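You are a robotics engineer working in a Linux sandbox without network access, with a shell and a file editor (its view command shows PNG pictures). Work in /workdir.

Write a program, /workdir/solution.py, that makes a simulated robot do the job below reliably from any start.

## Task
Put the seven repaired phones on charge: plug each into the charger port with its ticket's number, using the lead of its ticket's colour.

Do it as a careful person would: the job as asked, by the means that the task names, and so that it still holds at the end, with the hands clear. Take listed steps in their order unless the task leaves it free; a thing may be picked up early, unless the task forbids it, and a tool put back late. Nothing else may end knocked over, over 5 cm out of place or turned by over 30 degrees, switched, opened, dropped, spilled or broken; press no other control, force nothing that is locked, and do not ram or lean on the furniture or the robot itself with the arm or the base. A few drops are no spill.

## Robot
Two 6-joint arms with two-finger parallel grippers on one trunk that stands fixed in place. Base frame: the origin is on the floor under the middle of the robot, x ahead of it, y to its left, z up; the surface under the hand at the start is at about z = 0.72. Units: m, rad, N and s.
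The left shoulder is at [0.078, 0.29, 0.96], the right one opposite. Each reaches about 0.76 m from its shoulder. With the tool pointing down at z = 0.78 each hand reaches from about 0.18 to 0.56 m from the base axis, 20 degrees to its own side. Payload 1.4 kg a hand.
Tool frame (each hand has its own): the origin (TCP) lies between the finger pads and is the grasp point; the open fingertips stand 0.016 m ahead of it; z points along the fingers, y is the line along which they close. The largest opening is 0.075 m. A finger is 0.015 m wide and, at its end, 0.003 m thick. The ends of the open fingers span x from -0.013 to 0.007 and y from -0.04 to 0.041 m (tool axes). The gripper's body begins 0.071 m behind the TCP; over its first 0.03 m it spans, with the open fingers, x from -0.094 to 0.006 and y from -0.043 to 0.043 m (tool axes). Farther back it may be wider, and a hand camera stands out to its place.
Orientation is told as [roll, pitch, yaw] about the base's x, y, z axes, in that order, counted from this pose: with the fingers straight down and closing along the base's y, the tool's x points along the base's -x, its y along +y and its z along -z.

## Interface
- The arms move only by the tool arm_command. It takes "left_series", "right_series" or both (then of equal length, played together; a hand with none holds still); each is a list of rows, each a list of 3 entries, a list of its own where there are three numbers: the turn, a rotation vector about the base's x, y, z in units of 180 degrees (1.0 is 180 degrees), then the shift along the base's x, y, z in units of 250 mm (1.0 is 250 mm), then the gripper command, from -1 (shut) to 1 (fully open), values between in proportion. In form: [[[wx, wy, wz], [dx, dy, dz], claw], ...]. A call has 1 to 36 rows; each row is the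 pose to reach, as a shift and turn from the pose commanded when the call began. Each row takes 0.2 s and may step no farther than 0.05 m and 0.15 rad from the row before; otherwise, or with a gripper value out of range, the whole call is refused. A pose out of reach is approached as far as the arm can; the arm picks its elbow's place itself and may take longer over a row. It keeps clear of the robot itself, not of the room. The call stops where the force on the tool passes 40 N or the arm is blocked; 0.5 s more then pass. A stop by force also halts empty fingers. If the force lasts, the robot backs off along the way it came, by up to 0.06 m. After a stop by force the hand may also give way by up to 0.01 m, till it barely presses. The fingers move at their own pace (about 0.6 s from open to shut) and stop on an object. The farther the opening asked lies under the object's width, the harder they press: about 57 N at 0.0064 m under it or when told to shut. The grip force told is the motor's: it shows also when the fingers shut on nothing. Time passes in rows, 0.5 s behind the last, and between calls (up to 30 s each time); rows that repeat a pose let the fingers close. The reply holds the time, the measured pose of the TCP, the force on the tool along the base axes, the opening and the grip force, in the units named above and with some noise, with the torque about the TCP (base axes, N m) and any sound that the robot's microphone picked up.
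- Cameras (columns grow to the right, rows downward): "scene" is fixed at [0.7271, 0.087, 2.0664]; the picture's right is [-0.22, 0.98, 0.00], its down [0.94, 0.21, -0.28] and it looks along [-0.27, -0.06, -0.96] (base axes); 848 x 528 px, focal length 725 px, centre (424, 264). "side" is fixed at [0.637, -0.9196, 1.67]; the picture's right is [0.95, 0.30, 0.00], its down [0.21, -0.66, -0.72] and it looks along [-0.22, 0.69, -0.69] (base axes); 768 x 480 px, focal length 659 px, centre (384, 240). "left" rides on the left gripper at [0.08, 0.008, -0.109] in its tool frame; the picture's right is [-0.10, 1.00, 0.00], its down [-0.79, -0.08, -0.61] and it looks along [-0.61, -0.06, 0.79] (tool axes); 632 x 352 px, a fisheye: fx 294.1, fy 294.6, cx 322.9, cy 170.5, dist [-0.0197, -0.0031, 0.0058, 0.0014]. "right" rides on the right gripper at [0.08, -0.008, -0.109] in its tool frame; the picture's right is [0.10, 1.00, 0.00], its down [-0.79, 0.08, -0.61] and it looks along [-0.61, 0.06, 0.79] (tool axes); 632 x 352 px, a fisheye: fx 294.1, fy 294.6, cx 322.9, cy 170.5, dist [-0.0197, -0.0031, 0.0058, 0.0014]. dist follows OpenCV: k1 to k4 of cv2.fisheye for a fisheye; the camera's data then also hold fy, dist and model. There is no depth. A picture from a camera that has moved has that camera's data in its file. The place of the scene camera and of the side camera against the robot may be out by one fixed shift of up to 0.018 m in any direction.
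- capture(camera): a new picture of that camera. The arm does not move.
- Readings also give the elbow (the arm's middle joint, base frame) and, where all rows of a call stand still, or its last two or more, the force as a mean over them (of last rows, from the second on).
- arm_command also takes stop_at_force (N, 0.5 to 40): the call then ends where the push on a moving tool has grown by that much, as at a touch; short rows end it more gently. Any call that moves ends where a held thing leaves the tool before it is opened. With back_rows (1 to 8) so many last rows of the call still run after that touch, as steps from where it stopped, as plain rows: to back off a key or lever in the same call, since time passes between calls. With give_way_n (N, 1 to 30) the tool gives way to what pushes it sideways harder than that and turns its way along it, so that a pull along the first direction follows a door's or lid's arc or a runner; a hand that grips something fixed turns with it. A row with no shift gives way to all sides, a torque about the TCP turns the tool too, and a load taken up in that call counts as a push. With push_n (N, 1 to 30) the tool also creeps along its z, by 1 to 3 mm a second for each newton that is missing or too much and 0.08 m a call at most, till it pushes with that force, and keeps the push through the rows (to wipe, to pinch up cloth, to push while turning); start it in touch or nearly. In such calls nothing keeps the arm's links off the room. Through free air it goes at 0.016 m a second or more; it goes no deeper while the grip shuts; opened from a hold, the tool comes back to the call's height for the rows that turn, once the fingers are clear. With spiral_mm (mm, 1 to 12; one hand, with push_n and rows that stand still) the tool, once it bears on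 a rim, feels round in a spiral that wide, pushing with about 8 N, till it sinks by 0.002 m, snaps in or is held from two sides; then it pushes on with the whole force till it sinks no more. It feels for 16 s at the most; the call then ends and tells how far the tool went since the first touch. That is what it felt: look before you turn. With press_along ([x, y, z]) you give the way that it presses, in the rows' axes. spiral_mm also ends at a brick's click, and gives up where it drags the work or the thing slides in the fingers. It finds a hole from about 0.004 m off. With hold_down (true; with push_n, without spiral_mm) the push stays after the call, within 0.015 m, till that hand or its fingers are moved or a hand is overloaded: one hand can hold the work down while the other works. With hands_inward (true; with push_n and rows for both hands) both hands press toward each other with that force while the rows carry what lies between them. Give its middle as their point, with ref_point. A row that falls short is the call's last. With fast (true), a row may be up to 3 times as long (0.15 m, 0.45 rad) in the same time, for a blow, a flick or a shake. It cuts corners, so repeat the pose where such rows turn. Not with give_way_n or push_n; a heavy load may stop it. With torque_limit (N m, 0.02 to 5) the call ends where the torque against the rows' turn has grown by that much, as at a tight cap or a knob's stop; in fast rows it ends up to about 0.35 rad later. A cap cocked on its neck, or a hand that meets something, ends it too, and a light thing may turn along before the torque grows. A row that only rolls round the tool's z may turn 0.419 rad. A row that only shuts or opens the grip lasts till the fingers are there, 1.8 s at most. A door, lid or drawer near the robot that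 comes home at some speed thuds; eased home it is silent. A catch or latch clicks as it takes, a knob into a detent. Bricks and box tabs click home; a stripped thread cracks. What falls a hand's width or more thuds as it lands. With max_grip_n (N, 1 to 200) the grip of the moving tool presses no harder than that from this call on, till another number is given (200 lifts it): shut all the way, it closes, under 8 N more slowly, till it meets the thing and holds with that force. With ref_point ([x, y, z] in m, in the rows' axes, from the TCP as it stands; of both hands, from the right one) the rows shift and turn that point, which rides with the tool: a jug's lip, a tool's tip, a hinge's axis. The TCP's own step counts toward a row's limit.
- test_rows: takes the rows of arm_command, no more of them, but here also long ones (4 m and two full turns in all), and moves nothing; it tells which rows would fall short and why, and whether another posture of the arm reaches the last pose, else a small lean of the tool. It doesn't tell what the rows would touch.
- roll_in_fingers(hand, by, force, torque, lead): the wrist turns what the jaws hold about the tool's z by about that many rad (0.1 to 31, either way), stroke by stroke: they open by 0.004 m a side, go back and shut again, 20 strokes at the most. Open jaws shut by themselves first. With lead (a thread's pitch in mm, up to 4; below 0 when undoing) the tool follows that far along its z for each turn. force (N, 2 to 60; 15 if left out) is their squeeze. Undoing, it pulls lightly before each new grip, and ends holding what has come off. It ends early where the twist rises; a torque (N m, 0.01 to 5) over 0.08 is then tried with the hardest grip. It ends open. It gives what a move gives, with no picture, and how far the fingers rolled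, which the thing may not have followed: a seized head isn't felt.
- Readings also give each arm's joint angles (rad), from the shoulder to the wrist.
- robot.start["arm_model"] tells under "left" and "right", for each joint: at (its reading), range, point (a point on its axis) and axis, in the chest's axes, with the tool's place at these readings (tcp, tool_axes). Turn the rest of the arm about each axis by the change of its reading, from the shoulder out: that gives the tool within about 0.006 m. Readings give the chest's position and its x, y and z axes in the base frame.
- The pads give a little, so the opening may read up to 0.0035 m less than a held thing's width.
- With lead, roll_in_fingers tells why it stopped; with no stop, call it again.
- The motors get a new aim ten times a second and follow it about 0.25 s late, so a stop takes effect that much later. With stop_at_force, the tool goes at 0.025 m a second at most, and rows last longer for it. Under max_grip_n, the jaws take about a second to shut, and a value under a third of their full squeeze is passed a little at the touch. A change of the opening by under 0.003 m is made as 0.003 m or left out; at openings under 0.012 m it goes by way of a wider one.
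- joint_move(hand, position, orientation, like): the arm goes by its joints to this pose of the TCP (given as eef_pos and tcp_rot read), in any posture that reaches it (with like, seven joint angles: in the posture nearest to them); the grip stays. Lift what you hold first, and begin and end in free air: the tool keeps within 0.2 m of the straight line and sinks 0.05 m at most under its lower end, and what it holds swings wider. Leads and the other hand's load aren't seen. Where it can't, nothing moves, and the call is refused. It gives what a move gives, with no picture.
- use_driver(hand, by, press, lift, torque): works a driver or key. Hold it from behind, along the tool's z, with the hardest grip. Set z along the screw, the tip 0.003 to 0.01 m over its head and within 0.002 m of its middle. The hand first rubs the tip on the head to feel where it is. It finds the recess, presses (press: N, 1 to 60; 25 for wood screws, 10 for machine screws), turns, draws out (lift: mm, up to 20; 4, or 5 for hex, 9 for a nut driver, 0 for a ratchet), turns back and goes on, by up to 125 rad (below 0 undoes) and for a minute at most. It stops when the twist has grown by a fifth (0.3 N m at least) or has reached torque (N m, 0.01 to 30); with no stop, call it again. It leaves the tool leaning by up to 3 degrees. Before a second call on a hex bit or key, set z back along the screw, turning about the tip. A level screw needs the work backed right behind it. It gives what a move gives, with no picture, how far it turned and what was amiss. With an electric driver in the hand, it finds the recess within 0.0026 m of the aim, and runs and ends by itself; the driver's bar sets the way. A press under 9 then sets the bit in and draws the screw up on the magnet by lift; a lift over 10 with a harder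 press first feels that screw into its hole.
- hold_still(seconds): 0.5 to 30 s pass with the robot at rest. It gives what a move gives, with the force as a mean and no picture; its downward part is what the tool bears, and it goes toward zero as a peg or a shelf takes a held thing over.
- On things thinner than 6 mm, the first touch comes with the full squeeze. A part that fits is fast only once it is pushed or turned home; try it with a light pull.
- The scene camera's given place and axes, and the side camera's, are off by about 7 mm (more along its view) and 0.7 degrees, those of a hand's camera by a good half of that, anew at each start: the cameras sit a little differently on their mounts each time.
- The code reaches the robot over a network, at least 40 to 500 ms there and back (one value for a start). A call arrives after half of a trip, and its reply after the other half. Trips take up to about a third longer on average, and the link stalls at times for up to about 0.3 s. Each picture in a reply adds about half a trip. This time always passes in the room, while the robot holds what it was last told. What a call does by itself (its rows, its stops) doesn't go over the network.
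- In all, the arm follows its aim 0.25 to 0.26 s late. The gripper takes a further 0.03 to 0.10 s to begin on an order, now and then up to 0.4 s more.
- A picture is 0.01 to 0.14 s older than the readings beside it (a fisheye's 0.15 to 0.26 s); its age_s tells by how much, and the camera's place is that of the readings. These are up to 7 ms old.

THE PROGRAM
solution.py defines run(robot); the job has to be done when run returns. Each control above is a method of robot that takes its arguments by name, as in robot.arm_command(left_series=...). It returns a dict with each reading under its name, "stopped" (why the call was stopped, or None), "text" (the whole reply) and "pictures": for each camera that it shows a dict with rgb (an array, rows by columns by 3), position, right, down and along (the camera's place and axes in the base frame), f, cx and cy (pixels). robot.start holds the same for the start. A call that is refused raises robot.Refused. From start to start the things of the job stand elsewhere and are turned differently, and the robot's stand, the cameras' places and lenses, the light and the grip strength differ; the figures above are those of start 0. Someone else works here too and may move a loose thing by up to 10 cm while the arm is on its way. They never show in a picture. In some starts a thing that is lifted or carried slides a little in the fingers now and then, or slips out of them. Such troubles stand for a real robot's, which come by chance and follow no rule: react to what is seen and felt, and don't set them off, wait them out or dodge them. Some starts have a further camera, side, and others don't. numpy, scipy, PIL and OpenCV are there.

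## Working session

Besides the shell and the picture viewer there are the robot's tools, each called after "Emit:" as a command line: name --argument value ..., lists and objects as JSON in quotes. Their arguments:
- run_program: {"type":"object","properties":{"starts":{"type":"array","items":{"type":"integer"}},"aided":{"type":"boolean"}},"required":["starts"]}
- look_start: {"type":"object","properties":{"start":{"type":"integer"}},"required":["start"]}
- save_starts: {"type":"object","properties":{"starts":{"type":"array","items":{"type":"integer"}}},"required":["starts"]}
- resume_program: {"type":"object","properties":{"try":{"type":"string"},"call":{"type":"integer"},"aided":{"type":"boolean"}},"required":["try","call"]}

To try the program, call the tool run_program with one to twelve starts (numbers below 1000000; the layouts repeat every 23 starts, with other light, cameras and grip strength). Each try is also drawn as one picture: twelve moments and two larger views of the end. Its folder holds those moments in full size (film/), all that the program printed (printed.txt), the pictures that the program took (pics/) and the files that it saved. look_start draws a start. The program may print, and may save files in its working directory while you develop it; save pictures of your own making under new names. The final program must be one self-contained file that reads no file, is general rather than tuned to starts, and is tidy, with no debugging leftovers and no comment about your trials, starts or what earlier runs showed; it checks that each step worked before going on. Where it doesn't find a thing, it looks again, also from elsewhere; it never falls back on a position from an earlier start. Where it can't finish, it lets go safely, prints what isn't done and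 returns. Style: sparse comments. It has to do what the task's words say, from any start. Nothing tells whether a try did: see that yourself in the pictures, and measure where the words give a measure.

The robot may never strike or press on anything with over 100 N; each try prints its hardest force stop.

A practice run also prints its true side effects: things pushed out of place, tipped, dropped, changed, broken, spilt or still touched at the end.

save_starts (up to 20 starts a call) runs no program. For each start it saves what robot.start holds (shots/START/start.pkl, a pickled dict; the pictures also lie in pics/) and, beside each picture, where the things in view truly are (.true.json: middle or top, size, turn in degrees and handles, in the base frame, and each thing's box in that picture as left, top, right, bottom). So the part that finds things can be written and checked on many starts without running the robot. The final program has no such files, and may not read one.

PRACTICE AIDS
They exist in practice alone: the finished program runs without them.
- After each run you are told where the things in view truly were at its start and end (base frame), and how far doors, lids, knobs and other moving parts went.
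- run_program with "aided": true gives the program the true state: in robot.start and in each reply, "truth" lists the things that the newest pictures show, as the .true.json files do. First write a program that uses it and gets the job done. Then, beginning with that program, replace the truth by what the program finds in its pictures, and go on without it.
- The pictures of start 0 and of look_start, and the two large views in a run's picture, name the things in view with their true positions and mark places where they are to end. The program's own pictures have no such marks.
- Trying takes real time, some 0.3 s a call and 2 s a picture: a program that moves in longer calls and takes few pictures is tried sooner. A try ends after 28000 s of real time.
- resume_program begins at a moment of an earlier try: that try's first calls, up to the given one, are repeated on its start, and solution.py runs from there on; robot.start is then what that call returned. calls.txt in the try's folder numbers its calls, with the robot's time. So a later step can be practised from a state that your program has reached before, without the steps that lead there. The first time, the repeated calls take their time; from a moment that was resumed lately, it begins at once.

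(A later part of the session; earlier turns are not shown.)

Emit:
run_program --starts '[121,124,125,126,127,128,129,130,133,138,140,145]'

```text
start 121: the program ran to its end; ended at 1629 s after 629 calls; force stops 0; side effects: none; picture: runs/035_start121/film.png
truly, at the start (base frame, m): green lead middle [0.331, -0.053, 0.722]; wide green plug middle [0.438, 0.018, 0.724], turned -65.0 degrees; narrow green plug middle [0.454, -0.019, 0.723], turned -73.0 degrees; red lead middle [0.351, 0.241, 0.723]; wide red plug middle [0.475, 0.271, 0.724], turned -89.0 degrees; narrow red plug middle [0.481, 0.222, 0.724], turned -90.0 degrees; white lead middle [0.3, -0.245, 0.723]; wide white plug middle [0.427, -0.206, 0.724], turned -81.0 degrees; narrow white plug middle [0.424, -0.25, 0.723], turned -84.0 degrees; purple lead middle [0.336, -0.487, 0.722]; wide purple plug middle [0.45, -0.425, 0.724], turned -72.0 degrees; narrow purple plug middle [0.464, -0.471, 0.723], turned -72.0 degrees; yellow lead middle [0.359, -0.317, 0.723]; wide yellow plug middle [0.488, -0.322, 0.724], turned -104.0 degrees; narrow yellow plug middle [0.478, -0.369, 0.723], turned -104.0 degrees; blue lead middle [0.38, 0.216, 0.724]
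truly, at the end (base frame, m): green lead middle [0.44, 0.083, 0.744]; wide green plug middle [0.529, -0.079, 0.753], turned -90.0 degrees; narrow green plug middle [0.529, 0.24, 0.746], turned -90.0 degrees; red lead middle [0.439, 0.011, 0.749]; wide red plug middle [0.528, -0.135, 0.753], turned -90.0 degrees; narrow red plug middle [0.529, 0.158, 0.746], turned -90.0 degrees; white lead middle [0.429, -0.015, 0.733]; wide white plug middle [0.528, -0.107, 0.753], turned -90.0 degrees; narrow white plug middle [0.529, 0.076, 0.746], turned -90.0 degrees; purple lead middle [0.431, -0.101, 0.733]; wide purple plug middle [0.528, -0.191, 0.753], turned -90.0 degrees; narrow purple plug middle [0.529, -0.006, 0.745], turned -90.0 degrees; yellow lead middle [0.423, -0.24, 0.733]; wide yellow plug middle [0.528, -0.163, 0.753], turned 90.0 degrees; narrow yellow plug middle [0.529, -0.32, 0.746], turned 90.0 degrees; blue lead middle [0.406, -0.331, 0.731]
real 2323 s

start 124: the program ran to its end; ended at 1581 s after 627 calls; force stops 0; side effects: none; picture: runs/035_start124/film.png
truly, at the start (base frame, m): green lead middle [0.234, 0.104, 0.723]; wide green plug middle [0.342, 0.154, 0.725], turned -90.0 degrees; narrow green plug middle [0.371, 0.108, 0.724], turned -76.0 degrees; red lead middle [0.185, 0.407, 0.722]; wide red plug middle [0.314, 0.407, 0.724], turned -101.0 degrees; narrow red plug middle [0.305, 0.359, 0.723], turned -101.0 degrees; white lead middle [0.255, -0.158, 0.722]; wide white plug middle [0.361, -0.085, 0.724], turned -67.0 degrees; narrow white plug middle [0.38, -0.129, 0.723], turned -67.0 degrees; purple lead middle [0.253, -0.28, 0.723]; wide purple plug middle [0.379, -0.251, 0.724], turned -86.0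 degrees; narrow purple plug middle [0.38, -0.299, 0.723], turned -90.0 degrees; yellow lead middle [0.239, -0.227, 0.724]; wide yellow plug middle [0.364, -0.174, 0.724], turned -72.0 degrees; narrow yellow plug middle [0.361, -0.222, 0.723], turned -81.0 degrees; blue lead middle [0.24, 0.183, 0.723]
truly, at the end (base frame, m): green lead middle [0.367, 0.229, 0.752]; wide green plug middle [0.429, 0.071, 0.753], turned -90.0 degrees; narrow green plug middle [0.429, 0.39, 0.746], turned 90.0 degrees; red lead middle [0.345, 0.159, 0.748]; wide red plug middle [0.429, 0.015, 0.753], turned -90.0 degrees; narrow red plug middle [0.429, 0.308, 0.746], turned -90.0 degrees; white lead middle [0.329, 0.134, 0.733]; wide white plug middle [0.429, 0.043, 0.753], turned -90.0 degrees; narrow white plug middle [0.429, 0.226, 0.746], turned -90.0 degrees; purple lead middle [0.329, 0.049, 0.735]; wide purple plug middle [0.428, -0.041, 0.753], turned -90.0 degrees; narrow purple plug middle [0.429, 0.144, 0.746], turned -90.0 degrees; yellow lead middle [0.305, -0.096, 0.732]; wide yellow plug middle [0.428, -0.013, 0.753], turned -90.0 degrees; narrow yellow plug middle [0.429, -0.17, 0.746], turned -90.0 degrees; blue lead middle [0.306, -0.176, 0.732]
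real 2199 s

start 125: the program ran to its end; ended at 1250 s after 474 calls; force stops 0; side effects: none; picture: runs/035_start125/film.png
truly, at the start (base frame, m): green lead middle [0.302, 0.093, 0.722]; wide green plug middle [0.425, 0.134, 0.724], turned -82.0 degrees; narrow green plug middle [0.431, 0.087, 0.723], turned -82.0 degrees; red lead middle [0.303, 0.311, 0.723]; wide red plug middle [0.41, 0.381, 0.724], turned -62.0 degrees; narrow red plug middle [0.43, 0.337, 0.723], turned -71.0 degrees; white lead middle [0.283, -0.123, 0.723]; wide white plug middle [0.402, -0.076, 0.725], turned -79.0 degrees; narrow white plug middle [0.413, -0.122, 0.723], turned -80.0 degrees; purple lead middle [0.323, -0.291, 0.722]; wide purple plug middle [0.452, -0.299, 0.724], turned -104.0 degrees; narrow purple plug middle [0.441, -0.346, 0.723], turned -104.0 degrees; yellow lead middle [0.273, -0.158, 0.723]; wide yellow plug middle [0.403, -0.177, 0.724], turned -100.0 degrees; narrow yellow plug middle [0.383, -0.219, 0.723], turned -108.0 degrees; blue lead middle [0.285, 0.229, 0.722]
truly, at the end (base frame, m): green lead middle [0.397, 0.229, 0.747]; wide green plug middle [0.479, 0.071, 0.753], turned -90.0 degrees; narrow green plug middle [0.479, 0.39, 0.746], turned -90.0 degrees; red lead middle [0.393, 0.158, 0.749]; wide red plug middle [0.478, 0.015, 0.753], turned -90.0 degrees; narrow red plug middle [0.479, 0.308, 0.746], turned -90.0 degrees; white lead middle [0.358, 0.13, 0.733]; wide white plug middle [0.479, 0.043, 0.753], turned 90.0 degrees; narrow white plug middle [0.479, 0.226, 0.746], turned 90.0 degrees; purple lead middle [0.379, 0.05, 0.734]; wide purple plug middle [0.478, -0.041, 0.753], turned -90.0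 degrees; narrow purple plug middle [0.479, 0.144, 0.746], turned -90.0 degrees; yellow lead middle [0.356, -0.097, 0.732]; wide yellow plug middle [0.478, -0.013, 0.753], turned -90.0 degrees; narrow yellow plug middle [0.479, -0.17, 0.746], turned -90.0 degrees; blue lead middle [0.356, -0.18, 0.733]
real 1799 s

start 126: the program ran to its end; ended at 1147 s after 455 calls; force stops 0; side effects: none; picture: runs/035_start126/film.png
truly, at the start (base frame, m): green lead middle [0.333, 0.106, 0.724]; wide green plug middle [0.459, 0.097, 0.724], turned -107.0 degrees; narrow green plug middle [0.451, 0.048, 0.723], turned -105.0 degrees; red lead middle [0.307, 0.245, 0.722]; wide red plug middle [0.406, 0.328, 0.724], turned -60.0 degrees; narrow red plug middle [0.43, 0.286, 0.723], turned -60.0 degrees; white lead middle [0.368, -0.052, 0.723]; wide white plug middle [0.495, -0.097, 0.724], turned -120.0 degrees; narrow white plug middle [0.461, -0.133, 0.724], turned -118.0 degrees; purple lead middle [0.33, -0.365, 0.722]; wide purple plug middle [0.459, -0.369, 0.724], turned -102.0 degrees; narrow purple plug middle [0.449, -0.416, 0.723], turned -102.0 degrees; yellow lead middle [0.349, -0.199, 0.722]; wide yellow plug middle [0.477, -0.209, 0.724], turned -105.0 degrees; narrow yellow plug middle [0.465, -0.256, 0.723], turned -106.0 degrees; blue lead middle [0.292, 0.124, 0.723]
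truly, at the end (base frame, m): green lead middle [0.44, 0.18, 0.746]; wide green plug middle [0.529, 0.021, 0.753], turned -90.0 degrees; narrow green plug middle [0.529, 0.34, 0.746], turned -90.0 degrees; red lead middle [0.446, 0.11, 0.748]; wide red plug middle [0.529, -0.035, 0.753], turned -90.0 degrees; narrow red plug middle [0.529, 0.258, 0.746], turned -90.0 degrees; white lead middle [0.43, 0.087, 0.734]; wide white plug middle [0.529, -0.007, 0.753], turned -90.0 degrees; narrow white plug middle [0.529, 0.176, 0.746], turned -90.0 degrees; purple lead middle [0.429, 0.0, 0.735]; wide purple plug middle [0.528, -0.091, 0.753], turned -90.0 degrees; narrow purple plug middle [0.529, 0.094, 0.746], turned -90.0 degrees; yellow lead middle [0.405, -0.146, 0.732]; wide yellow plug middle [0.528, -0.063, 0.753], turned -90.0 degrees; narrow yellow plug middle [0.529, -0.22, 0.746], turned -90.0 degrees; blue lead middle [0.406, -0.231, 0.733]
real 1716 s

start 127: the program ran to its end; ended at 1160 s after 477 calls; force stops 0; side effects: none; picture: runs/035_start127/film.png
truly, at the start (base frame, m): green lead middle [0.265, 0.123, 0.722]; wide green plug middle [0.389, 0.087, 0.724], turned -117.0 degrees; narrow green plug middle [0.367, 0.045, 0.723], turned -117.0 degrees; red lead middle [0.229, 0.337, 0.722]; wide red plug middle [0.358, 0.329, 0.724], turned -104.0 degrees; narrow red plug middle [0.346, 0.282, 0.723], turned -104.0 degrees; white lead middle [0.218, -0.205, 0.723]; wide white plug middle [0.342, -0.168, 0.724], turned -84.0 degrees; narrow white plug middle [0.346, -0.216, 0.723], turned -84.0 degrees; purple lead middle [0.166, -0.355, 0.721]; wide purple plug middle [0.295, -0.358, 0.724], turned -102.0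 degrees; narrow purple plug middle [0.285, -0.405, 0.723], turned -102.0 degrees; yellow lead middle [0.247, -0.286, 0.723]; wide yellow plug middle [0.375, -0.303, 0.724], turned -108.0 degrees; narrow yellow plug middle [0.36, -0.348, 0.723], turned -109.0 degrees; blue lead middle [0.179, 0.203, 0.722]
truly, at the end (base frame, m): green lead middle [0.346, 0.129, 0.747]; wide green plug middle [0.429, -0.029, 0.753], turned -90.0 degrees; narrow green plug middle [0.429, 0.29, 0.746], turned -90.0 degrees; red lead middle [0.346, 0.059, 0.749]; wide red plug middle [0.429, -0.085, 0.753], turned -90.0 degrees; narrow red plug middle [0.429, 0.208, 0.746], turned -90.0 degrees; white lead middle [0.329, 0.035, 0.734]; wide white plug middle [0.429, -0.057, 0.753], turned -90.0 degrees; narrow white plug middle [0.429, 0.126, 0.746], turned -90.0 degrees; purple lead middle [0.329, -0.05, 0.735]; wide purple plug middle [0.428, -0.141, 0.753], turned -90.0 degrees; narrow purple plug middle [0.429, 0.043, 0.746], turned -90.0 degrees; yellow lead middle [0.306, -0.196, 0.732]; wide yellow plug middle [0.428, -0.113, 0.753], turned -90.0 degrees; narrow yellow plug middle [0.429, -0.27, 0.746], turned -90.0 degrees; blue lead middle [0.306, -0.279, 0.733]
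real 1718 s

start 128: the program ran to its end; ended at 1392 s after 493 calls; force stops 0; side effects: none; picture: runs/035_start128/film.png
truly, at the start (base frame, m): green lead middle [0.327, 0.081, 0.723]; wide green plug middle [0.439, 0.148, 0.724], turned -74.0 degrees; narrow green plug middle [0.453, 0.102, 0.723], turned -73.0 degrees; red lead middle [0.284, 0.26, 0.722]; wide red plug middle [0.386, 0.338, 0.724], turned -63.0 degrees; narrow red plug middle [0.408, 0.296, 0.723], turned -63.0 degrees; white lead middle [0.367, -0.148, 0.722]; wide white plug middle [0.49, -0.108, 0.724], turned -83.0 degrees; narrow white plug middle [0.496, -0.156, 0.723], turned -83.0 degrees; purple lead middle [0.328, -0.293, 0.723]; wide purple plug middle [0.454, -0.321, 0.724], turned -110.0 degrees; narrow purple plug middle [0.436, -0.364, 0.723], turned -114.0 degrees; yellow lead middle [0.372, -0.252, 0.723]; wide yellow plug middle [0.494, -0.206, 0.724], turned -80.0 degrees; narrow yellow plug middle [0.499, -0.251, 0.723], turned -84.0 degrees; blue lead middle [0.371, 0.276, 0.724]
truly, at the end (base frame, m): green lead middle [0.442, 0.18, 0.746]; wide green plug middle [0.529, 0.021, 0.753], turned -90.0 degrees; narrow green plug middle [0.529, 0.34, 0.746], turned -90.0 degrees; red lead middle [0.446, 0.11, 0.748]; wide red plug middle [0.529, -0.035, 0.753], turned -90.0 degrees; narrow red plug middle [0.529, 0.258, 0.746], turned -90.0 degrees; white lead middle [0.429, 0.086, 0.734]; wide white plug middle [0.528, -0.007, 0.753], turned -90.0 degrees; narrow white plug middle [0.529, 0.177, 0.746], turned -90.0 degrees; purple lead middle [0.429, -0.001, 0.735]; wide purple plug middle [0.528, -0.091, 0.753], turned -90.0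 degrees; narrow purple plug middle [0.529, 0.094, 0.746], turned -90.0 degrees; yellow lead middle [0.424, -0.138, 0.733]; wide yellow plug middle [0.528, -0.063, 0.753], turned 90.0 degrees; narrow yellow plug middle [0.529, -0.22, 0.746], turned 90.0 degrees; blue lead middle [0.407, -0.222, 0.732]
real 1944 s

start 129: the program ran to its end; ended at 1077 s after 454 calls; force stops 0; side effects: none; picture: runs/035_start129/film.png
truly, at the start (base frame, m): green lead middle [0.352, 0.051, 0.722]; wide green plug middle [0.48, 0.046, 0.724], turned -103.0 degrees; narrow green plug middle [0.472, -0.001, 0.723], turned -103.0 degrees; red lead middle [0.377, 0.259, 0.722]; wide red plug middle [0.497, 0.213, 0.724], turned -122.0 degrees; narrow red plug middle [0.472, 0.172, 0.723], turned -122.0 degrees; white lead middle [0.308, -0.184, 0.723]; wide white plug middle [0.415, -0.205, 0.724], turned -117.0 degrees; narrow white plug middle [0.439, -0.245, 0.723], turned -111.0 degrees; purple lead middle [0.357, -0.549, 0.722]; wide purple plug middle [0.455, -0.465, 0.724], turned -60.0 degrees; narrow purple plug middle [0.479, -0.507, 0.723], turned -60.0 degrees; yellow lead middle [0.331, -0.331, 0.722]; wide yellow plug middle [0.459, -0.311, 0.724], turned -92.0 degrees; narrow yellow plug middle [0.457, -0.359, 0.723], turned -92.0 degrees; blue lead middle [0.27, 0.125, 0.722]
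truly, at the end (base frame, m): green lead middle [0.441, 0.083, 0.744]; wide green plug middle [0.529, -0.079, 0.753], turned -90.0 degrees; narrow green plug middle [0.529, 0.24, 0.746], turned -90.0 degrees; red lead middle [0.435, 0.013, 0.747]; wide red plug middle [0.528, -0.135, 0.753], turned -90.0 degrees; narrow red plug middle [0.529, 0.158, 0.746], turned -90.0 degrees; white lead middle [0.429, -0.016, 0.732]; wide white plug middle [0.528, -0.107, 0.753], turned -90.0 degrees; narrow white plug middle [0.529, 0.076, 0.746], turned -89.0 degrees; purple lead middle [0.432, -0.101, 0.732]; wide purple plug middle [0.528, -0.191, 0.753], turned -90.0 degrees; narrow purple plug middle [0.529, -0.006, 0.745], turned -90.0 degrees; yellow lead middle [0.406, -0.246, 0.732]; wide yellow plug middle [0.528, -0.163, 0.753], turned -90.0 degrees; narrow yellow plug middle [0.529, -0.32, 0.746], turned -90.0 degrees; blue lead middle [0.405, -0.325, 0.733]
real 1670 s

start 130: the program ran to its end; ended at 1134 s after 415 calls; force stops 0; side effects: none; picture: runs/035_start130/film.png
truly, at the start (base frame, m): green lead middle [0.36, 0.104, 0.722]; wide green plug middle [0.486, 0.14, 0.724], turned -91.0 degrees; narrow green plug middle [0.485, 0.092, 0.723], turned -91.0 degrees; red lead middle [0.225, 0.299, 0.716]; wide red plug middle [0.351, 0.32, 0.724], turned -92.0 degrees; narrow red plug middle [0.35, 0.272, 0.723], turned -92.0 degrees; white lead middle [0.345, -0.172, 0.722]; wide white plug middle [0.466, -0.127, 0.724], turned -80.0 degrees; narrow white plug middle [0.474, -0.174, 0.723], turned -80.0 degrees; purple lead middle [0.309, -0.385, 0.722]; wide purple plug middle [0.415, -0.312, 0.724], turned -66.0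 degrees; narrow purple plug middle [0.435, -0.355, 0.723], turned -66.0 degrees; yellow lead middle [0.377, -0.29, 0.724]; wide yellow plug middle [0.482, -0.216, 0.724], turned -65.0 degrees; narrow yellow plug middle [0.502, -0.26, 0.723], turned -66.0 degrees; blue lead middle [0.274, 0.184, 0.722]
truly, at the end (base frame, m): green lead middle [0.444, 0.18, 0.746]; wide green plug middle [0.529, 0.021, 0.753], turned -90.0 degrees; narrow green plug middle [0.529, 0.339, 0.746], turned -90.0 degrees; red lead middle [0.447, 0.11, 0.747]; wide red plug middle [0.528, -0.035, 0.753], turned -90.0 degrees; narrow red plug middle [0.529, 0.258, 0.746], turned -90.0 degrees; white lead middle [0.429, 0.085, 0.734]; wide white plug middle [0.528, -0.007, 0.753], turned -90.0 degrees; narrow white plug middle [0.529, 0.176, 0.746], turned -90.0 degrees; purple lead middle [0.429, -0.001, 0.735]; wide purple plug middle [0.528, -0.091, 0.753], turned -90.0 degrees; narrow purple plug middle [0.529, 0.094, 0.746], turned -90.0 degrees; yellow lead middle [0.405, -0.146, 0.733]; wide yellow plug middle [0.528, -0.063, 0.753], turned -90.0 degrees; narrow yellow plug middle [0.529, -0.22, 0.746], turned -90.0 degrees; blue lead middle [0.406, -0.23, 0.733]
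real 1710 s

start 133: the program ran to its end; ended at 1146 s after 456 calls; force stops 0; side effects: none; picture: runs/035_start133/film.png
truly, at the start (base frame, m): green lead middle [0.185, 0.019, 0.722]; wide green plug middle [0.311, -0.006, 0.724], turned -112.0 degrees; narrow green plug middle [0.294, -0.051, 0.723], turned -112.0 degrees; red lead middle [0.257, 0.251, 0.722]; wide red plug middle [0.386, 0.248, 0.724], turned -102.0 degrees; narrow red plug middle [0.376, 0.201, 0.723], turned -102.0 degrees; white lead middle [0.224, -0.29, 0.723]; wide white plug middle [0.343, -0.239, 0.724], turned -81.0 degrees; narrow white plug middle [0.352, -0.284, 0.723], turned -83.0 degrees; purple lead middle [0.217, -0.51, 0.722]; wide purple plug middle [0.332, -0.45, 0.724], turned -73.0 degrees; narrow purple plug middle [0.346, -0.496, 0.723], turned -73.0 degrees; yellow lead middle [0.23, -0.338, 0.723]; wide yellow plug middle [0.354, -0.349, 0.724], turned -105.0 degrees; narrow yellow plug middle [0.351, -0.387, 0.723], turned -104.0 degrees; blue lead middle [0.243, 0.149, 0.722]
truly, at the end (base frame, m): green lead middle [0.346, 0.079, 0.747]; wide green plug middle [0.429, -0.079, 0.753], turned -90.0 degrees; narrow green plug middle [0.429, 0.24, 0.746], turned -90.0 degrees; red lead middle [0.332, 0.014, 0.748]; wide red plug middle [0.427, -0.135, 0.753], turned -91.0 degrees; narrow red plug middle [0.429, 0.158, 0.746], turned -90.0 degrees; white lead middle [0.308, -0.019, 0.734]; wide white plug middle [0.429, -0.107, 0.753], turned 90.0 degrees; narrow white plug middle [0.429, 0.076, 0.746], turned 90.0 degrees; purple lead middle [0.329, -0.1, 0.735]; wide purple plug middle [0.428, -0.191, 0.753], turned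 -90.0 degrees; narrow purple plug middle [0.429, -0.006, 0.746], turned -90.0 degrees; yellow lead middle [0.306, -0.246, 0.732]; wide yellow plug middle [0.428, -0.163, 0.753], turned -90.0 degrees; narrow yellow plug middle [0.429, -0.32, 0.746], turned -90.0 degrees; blue lead middle [0.306, -0.33, 0.733]
real 1822 s

start 138: the program ran to its end; ended at 1304 s after 481 calls; force stops 0; side effects: none; picture: runs/035_start138/film.png
truly, at the start (base frame, m): green lead middle [0.288, 0.076, 0.723]; wide green plug middle [0.422, 0.114, 0.724], turned -84.0 degrees; narrow green plug middle [0.404, 0.071, 0.723], turned -79.0 degrees; red lead middle [0.22, 0.374, 0.722]; wide red plug middle [0.358, 0.35, 0.724], turned -112.0 degrees; narrow red plug middle [0.318, 0.309, 0.724], turned -98.0 degrees; white lead middle [0.3, -0.048, 0.723]; wide white plug middle [0.419, -0.081, 0.724], turned -115.0 degrees; narrow white plug middle [0.407, -0.126, 0.723], turned -119.0 degrees; purple lead middle [0.265, -0.359, 0.722]; wide purple plug middle [0.383, -0.308, 0.724], turned -77.0 degrees; narrow purple plug middle [0.394, -0.355, 0.723], turned -77.0 degrees; yellow lead middle [0.309, -0.175, 0.722]; wide yellow plug middle [0.438, -0.183, 0.724], turned -104.0 degrees; narrow yellow plug middle [0.426, -0.229, 0.723], turned -104.0 degrees; blue lead middle [0.286, 0.268, 0.723]
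truly, at the end (base frame, m): green lead middle [0.38, 0.181, 0.735]; wide green plug middle [0.479, 0.021, 0.753], turned 90.0 degrees; narrow green plug middle [0.479, 0.34, 0.746], turned 90.0 degrees; red lead middle [0.395, 0.109, 0.749]; wide red plug middle [0.479, -0.035, 0.753], turned -90.0 degrees; narrow red plug middle [0.479, 0.258, 0.746], turned -90.0 degrees; white lead middle [0.379, 0.085, 0.733]; wide white plug middle [0.479, -0.007, 0.753], turned -90.0 degrees; narrow white plug middle [0.479, 0.176, 0.746], turned -90.0 degrees; purple lead middle [0.379, 0.0, 0.735]; wide purple plug middle [0.478, -0.091, 0.753], turned -91.0 degrees; narrow purple plug middle [0.479, 0.094, 0.746], turned -90.0 degrees; yellow lead middle [0.356, -0.146, 0.732]; wide yellow plug middle [0.478, -0.063, 0.753], turned -90.0 degrees; narrow yellow plug middle [0.479, -0.22, 0.746], turned -90.0 degrees; blue lead middle [0.356, -0.229, 0.733]
real 1839 s

start 140: the program ran to its end; ended at 1364 s after 493 calls; force stops 0; side effects: none; picture: runs/035_start140/film.png
truly, at the start (base frame, m): green lead middle [0.339, 0.097, 0.723]; wide green plug middle [0.447, 0.168, 0.724], turned -68.0 degrees; narrow green plug middle [0.465, 0.123, 0.723], turned -67.0 degrees; red lead middle [0.317, 0.309, 0.722]; wide red plug middle [0.421, 0.385, 0.724], turned -65.0 degrees; narrow red plug middle [0.442, 0.342, 0.723], turned -66.0 degrees; white lead middle [0.352, -0.051, 0.723]; wide white plug middle [0.472, -0.067, 0.724], turned -110.0 degrees; narrow white plug middle [0.472, -0.116, 0.723], turned -111.0 degrees; purple lead middle [0.373, -0.338, 0.722]; wide purple plug middle [0.49, -0.284, 0.724], turned -76.0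 degrees; narrow purple plug middle [0.502, -0.331, 0.723], turned -76.0 degrees; yellow lead middle [0.368, -0.213, 0.722]; wide yellow plug middle [0.488, -0.166, 0.724], turned -79.0 degrees; narrow yellow plug middle [0.497, -0.214, 0.723], turned -80.0 degrees; blue lead middle [0.323, 0.277, 0.723]
truly, at the end (base frame, m): green lead middle [0.443, 0.23, 0.746]; wide green plug middle [0.529, 0.071, 0.753], turned -90.0 degrees; narrow green plug middle [0.529, 0.39, 0.746], turned -90.0 degrees; red lead middle [0.446, 0.16, 0.747]; wide red plug middle [0.528, 0.015, 0.753], turned -90.0 degrees; narrow red plug middle [0.529, 0.308, 0.746], turned -90.0 degrees; white lead middle [0.429, 0.134, 0.734]; wide white plug middle [0.528, 0.043, 0.753], turned -90.0 degrees; narrow white plug middle [0.529, 0.226, 0.746], turned -90.0 degrees; purple lead middle [0.429, 0.05, 0.735]; wide purple plug middle [0.528, -0.041, 0.753], turned -90.0 degrees; narrow purple plug middle [0.529, 0.144, 0.746], turned -90.0 degrees; yellow lead middle [0.405, -0.096, 0.732]; wide yellow plug middle [0.528, -0.013, 0.753], turned -90.0 degrees; narrow yellow plug middle [0.529, -0.17, 0.746], turned -90.0 degrees; blue lead middle [0.406, -0.18, 0.733]
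real 1970 s

start 145: the program ran to its end; ended at 1226 s after 477 calls; force stops 0; side effects: none; picture: runs/035_start145/film.png
truly, at the start (base frame, m): green lead middle [0.36, 0.05, 0.722]; wide green plug middle [0.482, 0.093, 0.724], turned -82.0 degrees; narrow green plug middle [0.49, 0.045, 0.723], turned -82.0 degrees; red lead middle [0.358, 0.295, 0.722]; wide red plug middle [0.485, 0.277, 0.724], turned -109.0 degrees; narrow red plug middle [0.47, 0.232, 0.723], turned -109.0 degrees; white lead middle [0.376, -0.251, 0.724]; wide white plug middle [0.473, -0.166, 0.724], turned -57.0 degrees; narrow white plug middle [0.498, -0.207, 0.723], turned -58.0 degrees; purple lead middle [0.369, -0.386, 0.724]; wide purple plug middle [0.485, -0.434, 0.724], turned -123.0 degrees; narrow purple plug middle [0.464, -0.478, 0.723], turned -121.0 degrees; yellow lead middle [0.344, -0.365, 0.724]; wide yellow plug middle [0.458, -0.309, 0.724], turned -78.0 degrees; narrow yellow plug middle [0.475, -0.354, 0.724], turned -77.0 degrees; blue lead middle [0.294, 0.13, 0.722]
truly, at the end (base frame, m): green lead middle [0.448, 0.129, 0.746]; wide green plug middle [0.528, -0.029, 0.752], turned -90.0 degrees; narrow green plug middle [0.529, 0.29, 0.746], turned -90.0 degrees; red lead middle [0.434, 0.065, 0.747]; wide red plug middle [0.528, -0.085, 0.753], turned -90.0 degrees; narrow red plug middle [0.529, 0.208, 0.746], turned -90.0 degrees; white lead middle [0.428, 0.036, 0.735]; wide white plug middle [0.528, -0.057, 0.753], turned -90.0 degrees; narrow white plug middle [0.529, 0.126, 0.746], turned -90.0 degrees; purple lead middle [0.408, -0.048, 0.734]; wide purple plug middle [0.528, -0.141, 0.753], turned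 90.0 degrees; narrow purple plug middle [0.529, 0.044, 0.746], turned 90.0 degrees; yellow lead middle [0.405, -0.196, 0.732]; wide yellow plug middle [0.528, -0.113, 0.753], turned -90.0 degrees; narrow yellow plug middle [0.529, -0.27, 0.746], turned -90.0 degrees; blue lead middle [0.406, -0.281, 0.733]
real 1935 s
```

```bash
cd /workdir && for s in 121 124 125 126 127 128 129 130 133 138 140 145; do echo "== $s"; cat runs/035_start$s/printed.txt | head -5; python3 dev/sm.py runs/035_start$s 2>/dev/null | cut -c1-900; done
```

```text
== 121
real 2323 s
# runs/035_start121 | 26 P@-40 nr>-8,-42 | 45 O@-30 nr[56c][-40][-31][-24].+ | 80 W@5 nr>-8,2 DRAG-Y | 123 Y@-14 nr[56c][-23].+ | 150 B@28 nl>-12,25 DRAG-R | 193 B@-6 nr>-8,-8 DRAG-R | 238 R@42 nl!WAY | 245 R@42 wlX>-8,44 | 267 G@23 nl>-8,20 | 290 R@34 nl[26].+ | 312 G@42 nl[29].+ | 333 W@26 nr>-8,24 | 355 W@26 nl[18].+ | 377 P@18 nr[31].+ | 400 B@-22 nr[34][13][14][16].+ | 433 Y wr.+ | 450 P wr.+ | 467 B wr.+ | 484 W wr.+ | 501 O wrX!ALONE | 509 O wr.+ | 527 R wl>-6,16 | 545 R wrX>-6,18 | 562 R wr.+ | 579 G wl>-6,18 | 597 G wr.+ END 628
== 124
real 2199 s
# runs/035_start124 | 26 O@-40 nr>-8,-42 DRAG-G | 69 R@34 nlt-19[27].+ | 91 G@42m nr!WAY | 98 G@42m wlX>-8,3 | 136 B@42 nl>-8,40 DRAG-G | 181 B@14 nl>-8,12 | 201 G@2 nrX!WAY | 208 G@2 wr>-8,-2(tip) | 249 W@26 nlt-9[24].+ | 274 G@-2 nrX!WAY | 280 G@-2 wr>-8,0 | 305 G@42 nl[36].+ | 328 P@-2 nr>-8,-4 DRAG-O | 372 Y@-14 nrX!WAY | 378 Y@-14 wr>-8,-11 | 399 O@-30 nr[23].+ | 420 B@-22 nr[44].+ | 441 P@18 nl[25]..+ | 467 Y@-14 nr[35].+ | 488 Y wr.+ | 505 P wr.+ | 523 B wr.+ | 540 W wl.+ | 558 O wr.+ | 576 R wl.+ | 594 G wlS.+ END 626
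== 125
real 1799 s
# runs/035_start125 | 26 O@-40 nr>-8,-42 DRAG-W | 69 B@2 nl>-8,0 | 91 R@34 nl[22].+ | 112 G@42 nl[28].+ | 135 P@13 nr>-8,10 | 158 O@-30 nr[16].+ | 179 W@26 nlX!WAY | 186 W@26 wl>-7,28 DRAG-Y | 230 Y@-14 nr[17].+ | 254 W@26 nl[45][40c][-26].+ | 283 B@-22 nr[37].+ | 308 P@18 nl[14][24].+ | 333 Y wr.+ | 351 P wl.+ | 370 B wr.+ | 388 W wl.+ | 406 O wr.+ | 424 R wl.+ | 442 G wl.+ END 473
== 126
real 1716 s
# runs/035_start126 | 26 R@34 nl[22].+ | 50 G@42 nl<thud>[24].+ DRAG-B | 94 P@-40 nr>-8,-42 | 113 O@-30 nr[20].+ DRAG-W | 158 W@2 nr>-8,0 | 182 Y@-14 nr[19].+ | 206 B@18 nlX>-8,16 | 226 B@-22 nr[32].+ | 248 W@26 nl[22].+ | 270 P@5 nr>-8,2 | 291 P@18 nl[11][31].+ | 317 Y wr.+ | 335 P wr.+ | 352 B wr.+ | 369 W wl.+ | 389 O wr.+ | 407 R wl.+ | 425 G wl.+ END 454
== 127
real 1718 s
# runs/035_start127 | 26 P@-40 nrL0t-9>-8,-42 | 48 O@-30 nr[30].+ | 69 W@0 nr>-7,-2 | 90 Y@-14 nr[23].+ | 111 R@9 nl>-8,7 | 133 B@-22 nrL12t-28!WAY | 140 B@-22 wrL0t-19!the right arm cannot reach there>-14,15 | 180 G@42 nl<thud>(STOP190  the held thing left the tool;)!the left arm was stopped on its way(STOP211  row 6 (row 6) | 216 B@-22m nrt28X[36].+ | 239 G@42 nlt28[29].+ | 264 R@34 nl[31].+ | 289 W@26 nl nl[27].+ | 317 P@18 nr(unseen)[32].+ | 344 Y wr.+ | 361 P wr.+ | 378 B wr.+ | 395 W wr.+ | 412 O wr.+ | 429 R wl.+ | 447 G wl.+ END 476
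== 128
real 1944 s
# runs/035_start128 | 26 O@-40 nr>-8,-42 DRAG-G | 69 G@13 nl>-8,10 | 89 B@3 nl>-8,1 | 110 R@34 nl[26].+ | 131 G@42 nl[26].+ | 155 W@26 nr>-8,15 | 178 W@26 nl[19].+ | 200 P@15 nr>-8,13 DRAG-Y | 245 Y@-14 nr[64c][-23].+ | 270 O@-30 nr[14][27].+ | 295 B@-22 nr[62c][-68c][16][17].+ | 331 P@18 nl[20].+ | 352 Y wr.+ | 370 P wr wrt9.+ | 389 B wr.+ | 406 W wl.+ | 425 O wr.+ | 443 R wl.+ | 461 G wl.+ END 492
== 129
real 1670 s
# runs/035_start129 | 26 R@34 nl[15].+ | 50 G@42 nl[9][26].+ DRAG-B | 98 W@16 nr>-8,14 DRAG-O | 143 W@26 nl[15].+ | 170 P@18 nr[22].+ | 192 O@-30 nr[72c][-29].+ | 217 Y@-14 nr[16]..+ | 239 B@-22 nrX[41].+ | 261 Y wr.+ | 278 P wr.+ | 295 B wr..+ | 313 W wr wrt28>-8,25 | 332 W wr.+ | 349 O wr.+ | 366 R wl>-7,16 | 384 R wr.+ | 402 G wl>-6,17 | 420 G wr wrt9.+ END 453
== 130
real 1710 s
# runs/035_start130 | 26 O@-40 nr>-8,-42 | 48 B@4 nrX!WAY | 55 B@4 wl>-8,6 | 77 R@34 nl[21].+ | 98 G@42 nl[26].+ | 119 W@19 nr>-8,17 | 141 W@26 nl[16].+ | 163 P@16 nr>-8,13 | 188 Y@-14 nr[17].+ | 210 O@-30 nr[22].+ | 231 B@-22 nr[42].+ | 255 P@18 nl[18].+ | 276 Y wr.+ | 294 P wr.+ | 311 B wr.+ | 328 W wl.+ | 346 O wr.+ | 364 R wl.+ | 383 G wl.+ END 414
== 133
real 1822 s
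# runs/035_start133 | 26 P@-40 nr>-8,-42 | 45 O@-30 nr[38].+ | 66 Y@2 nr>-8,0 DRAG-W | 109 B@-10 nr>-7,-12 | 133 R@34 nl[28].+ | 154 G@42 nlt-19[27].+ | 175 W@26 nrt28[44][35c][-35][-28].+ DRAG-B | 234 B@-22 nr[24].+ | 255 Y@-14 nr[39].+ | 276 P@18 nr[21].+ | 298 Y wr.+ | 315 P wr.+ | 332 B wr.+ | 349 W wr.+ | 366 O wr.+ | 383 R wl>-8,18 | 401 R wr...+ | 423 G wl.+ END 455
== 138
real 1839 s
# runs/035_start138 | 26 O@-40m nrX!WAY | 32 O@-40m wr>-8,-38 DRAG-G | 78 G@21 nl>-8,19 | 101 W@5 nr>-8,3 | 122 Y@-14 nr[24].+ | 143 B@-6 nl>-9,-8 DRAG-R | 188 R@34 nl[22].+ | 210 G@42 nl[69c][-21].+ | 235 W@26 nl[17].+ | 259 P@10 nr>-8,8 | 280 O@-30 nr[26].+ | 301 B@-22 nr[37].+ | 322 P@18 nl[17].+ | 344 Y wr.+ | 362 P wr.+ | 379 B wr.+ | 396 W wl.+ | 414 O wr.+ | 432 R wl.+ | 451 G wl.+ END 480
== 140
real 1970 s
# runs/035_start140 | 26 W@-40 nr>-8,-42 DRAG-O | 71 Y@-14 nr[19].+ | 94 O@-21 nr>-7,-23 DRAG-G | 137 G@7 nl>-8,4 | 157 B@-5 nl>-8,-7 | 178 R@34 nl[23].+ | 199 G@42 nl[22].+ | 223 W@13 nr>-8,10 | 245 W@26 nl[18].+ | 267 P@11 nr>-8,8 | 289 O@-30m nr[30].+ | 311 P@18 nl[18].+ | 333 B@-22 nr[28]..+ | 356 Y wr.+ | 373 P wl.+ | 391 B wr.+ | 409 W wl.+ | 427 O wr.+ | 445 R wl.+ | 463 G wl.+ END 492
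== 145
real 1935 s
# runs/035_start145 | 28 R@34 nl[22].+ | 50 G@42 nl[26].+ | 73 Y@13 nr>-8,10 | 97 P@-40 nr>-8,-44 DRAG-W | 140 Y@-14 nr[30].+ | 163 W@13 nr>-8,10 DRAG-P | 207 B@-22 nr[28][28][26].+ | 236 W@26 nl[16].+ | 261 P@18 nr(lost)(lost)[51c][-21].+ | 291 O@-30 nr[56c][-66c][23].+ | 320 Y wr.+ | 337 P wr.+ | 354 B wr.+ | 371 W wr wrt19.+ | 390 O wr.+ | 407 R wl>-6,10 | 425 R wr.+ | 443 G wl.+ END 476
```

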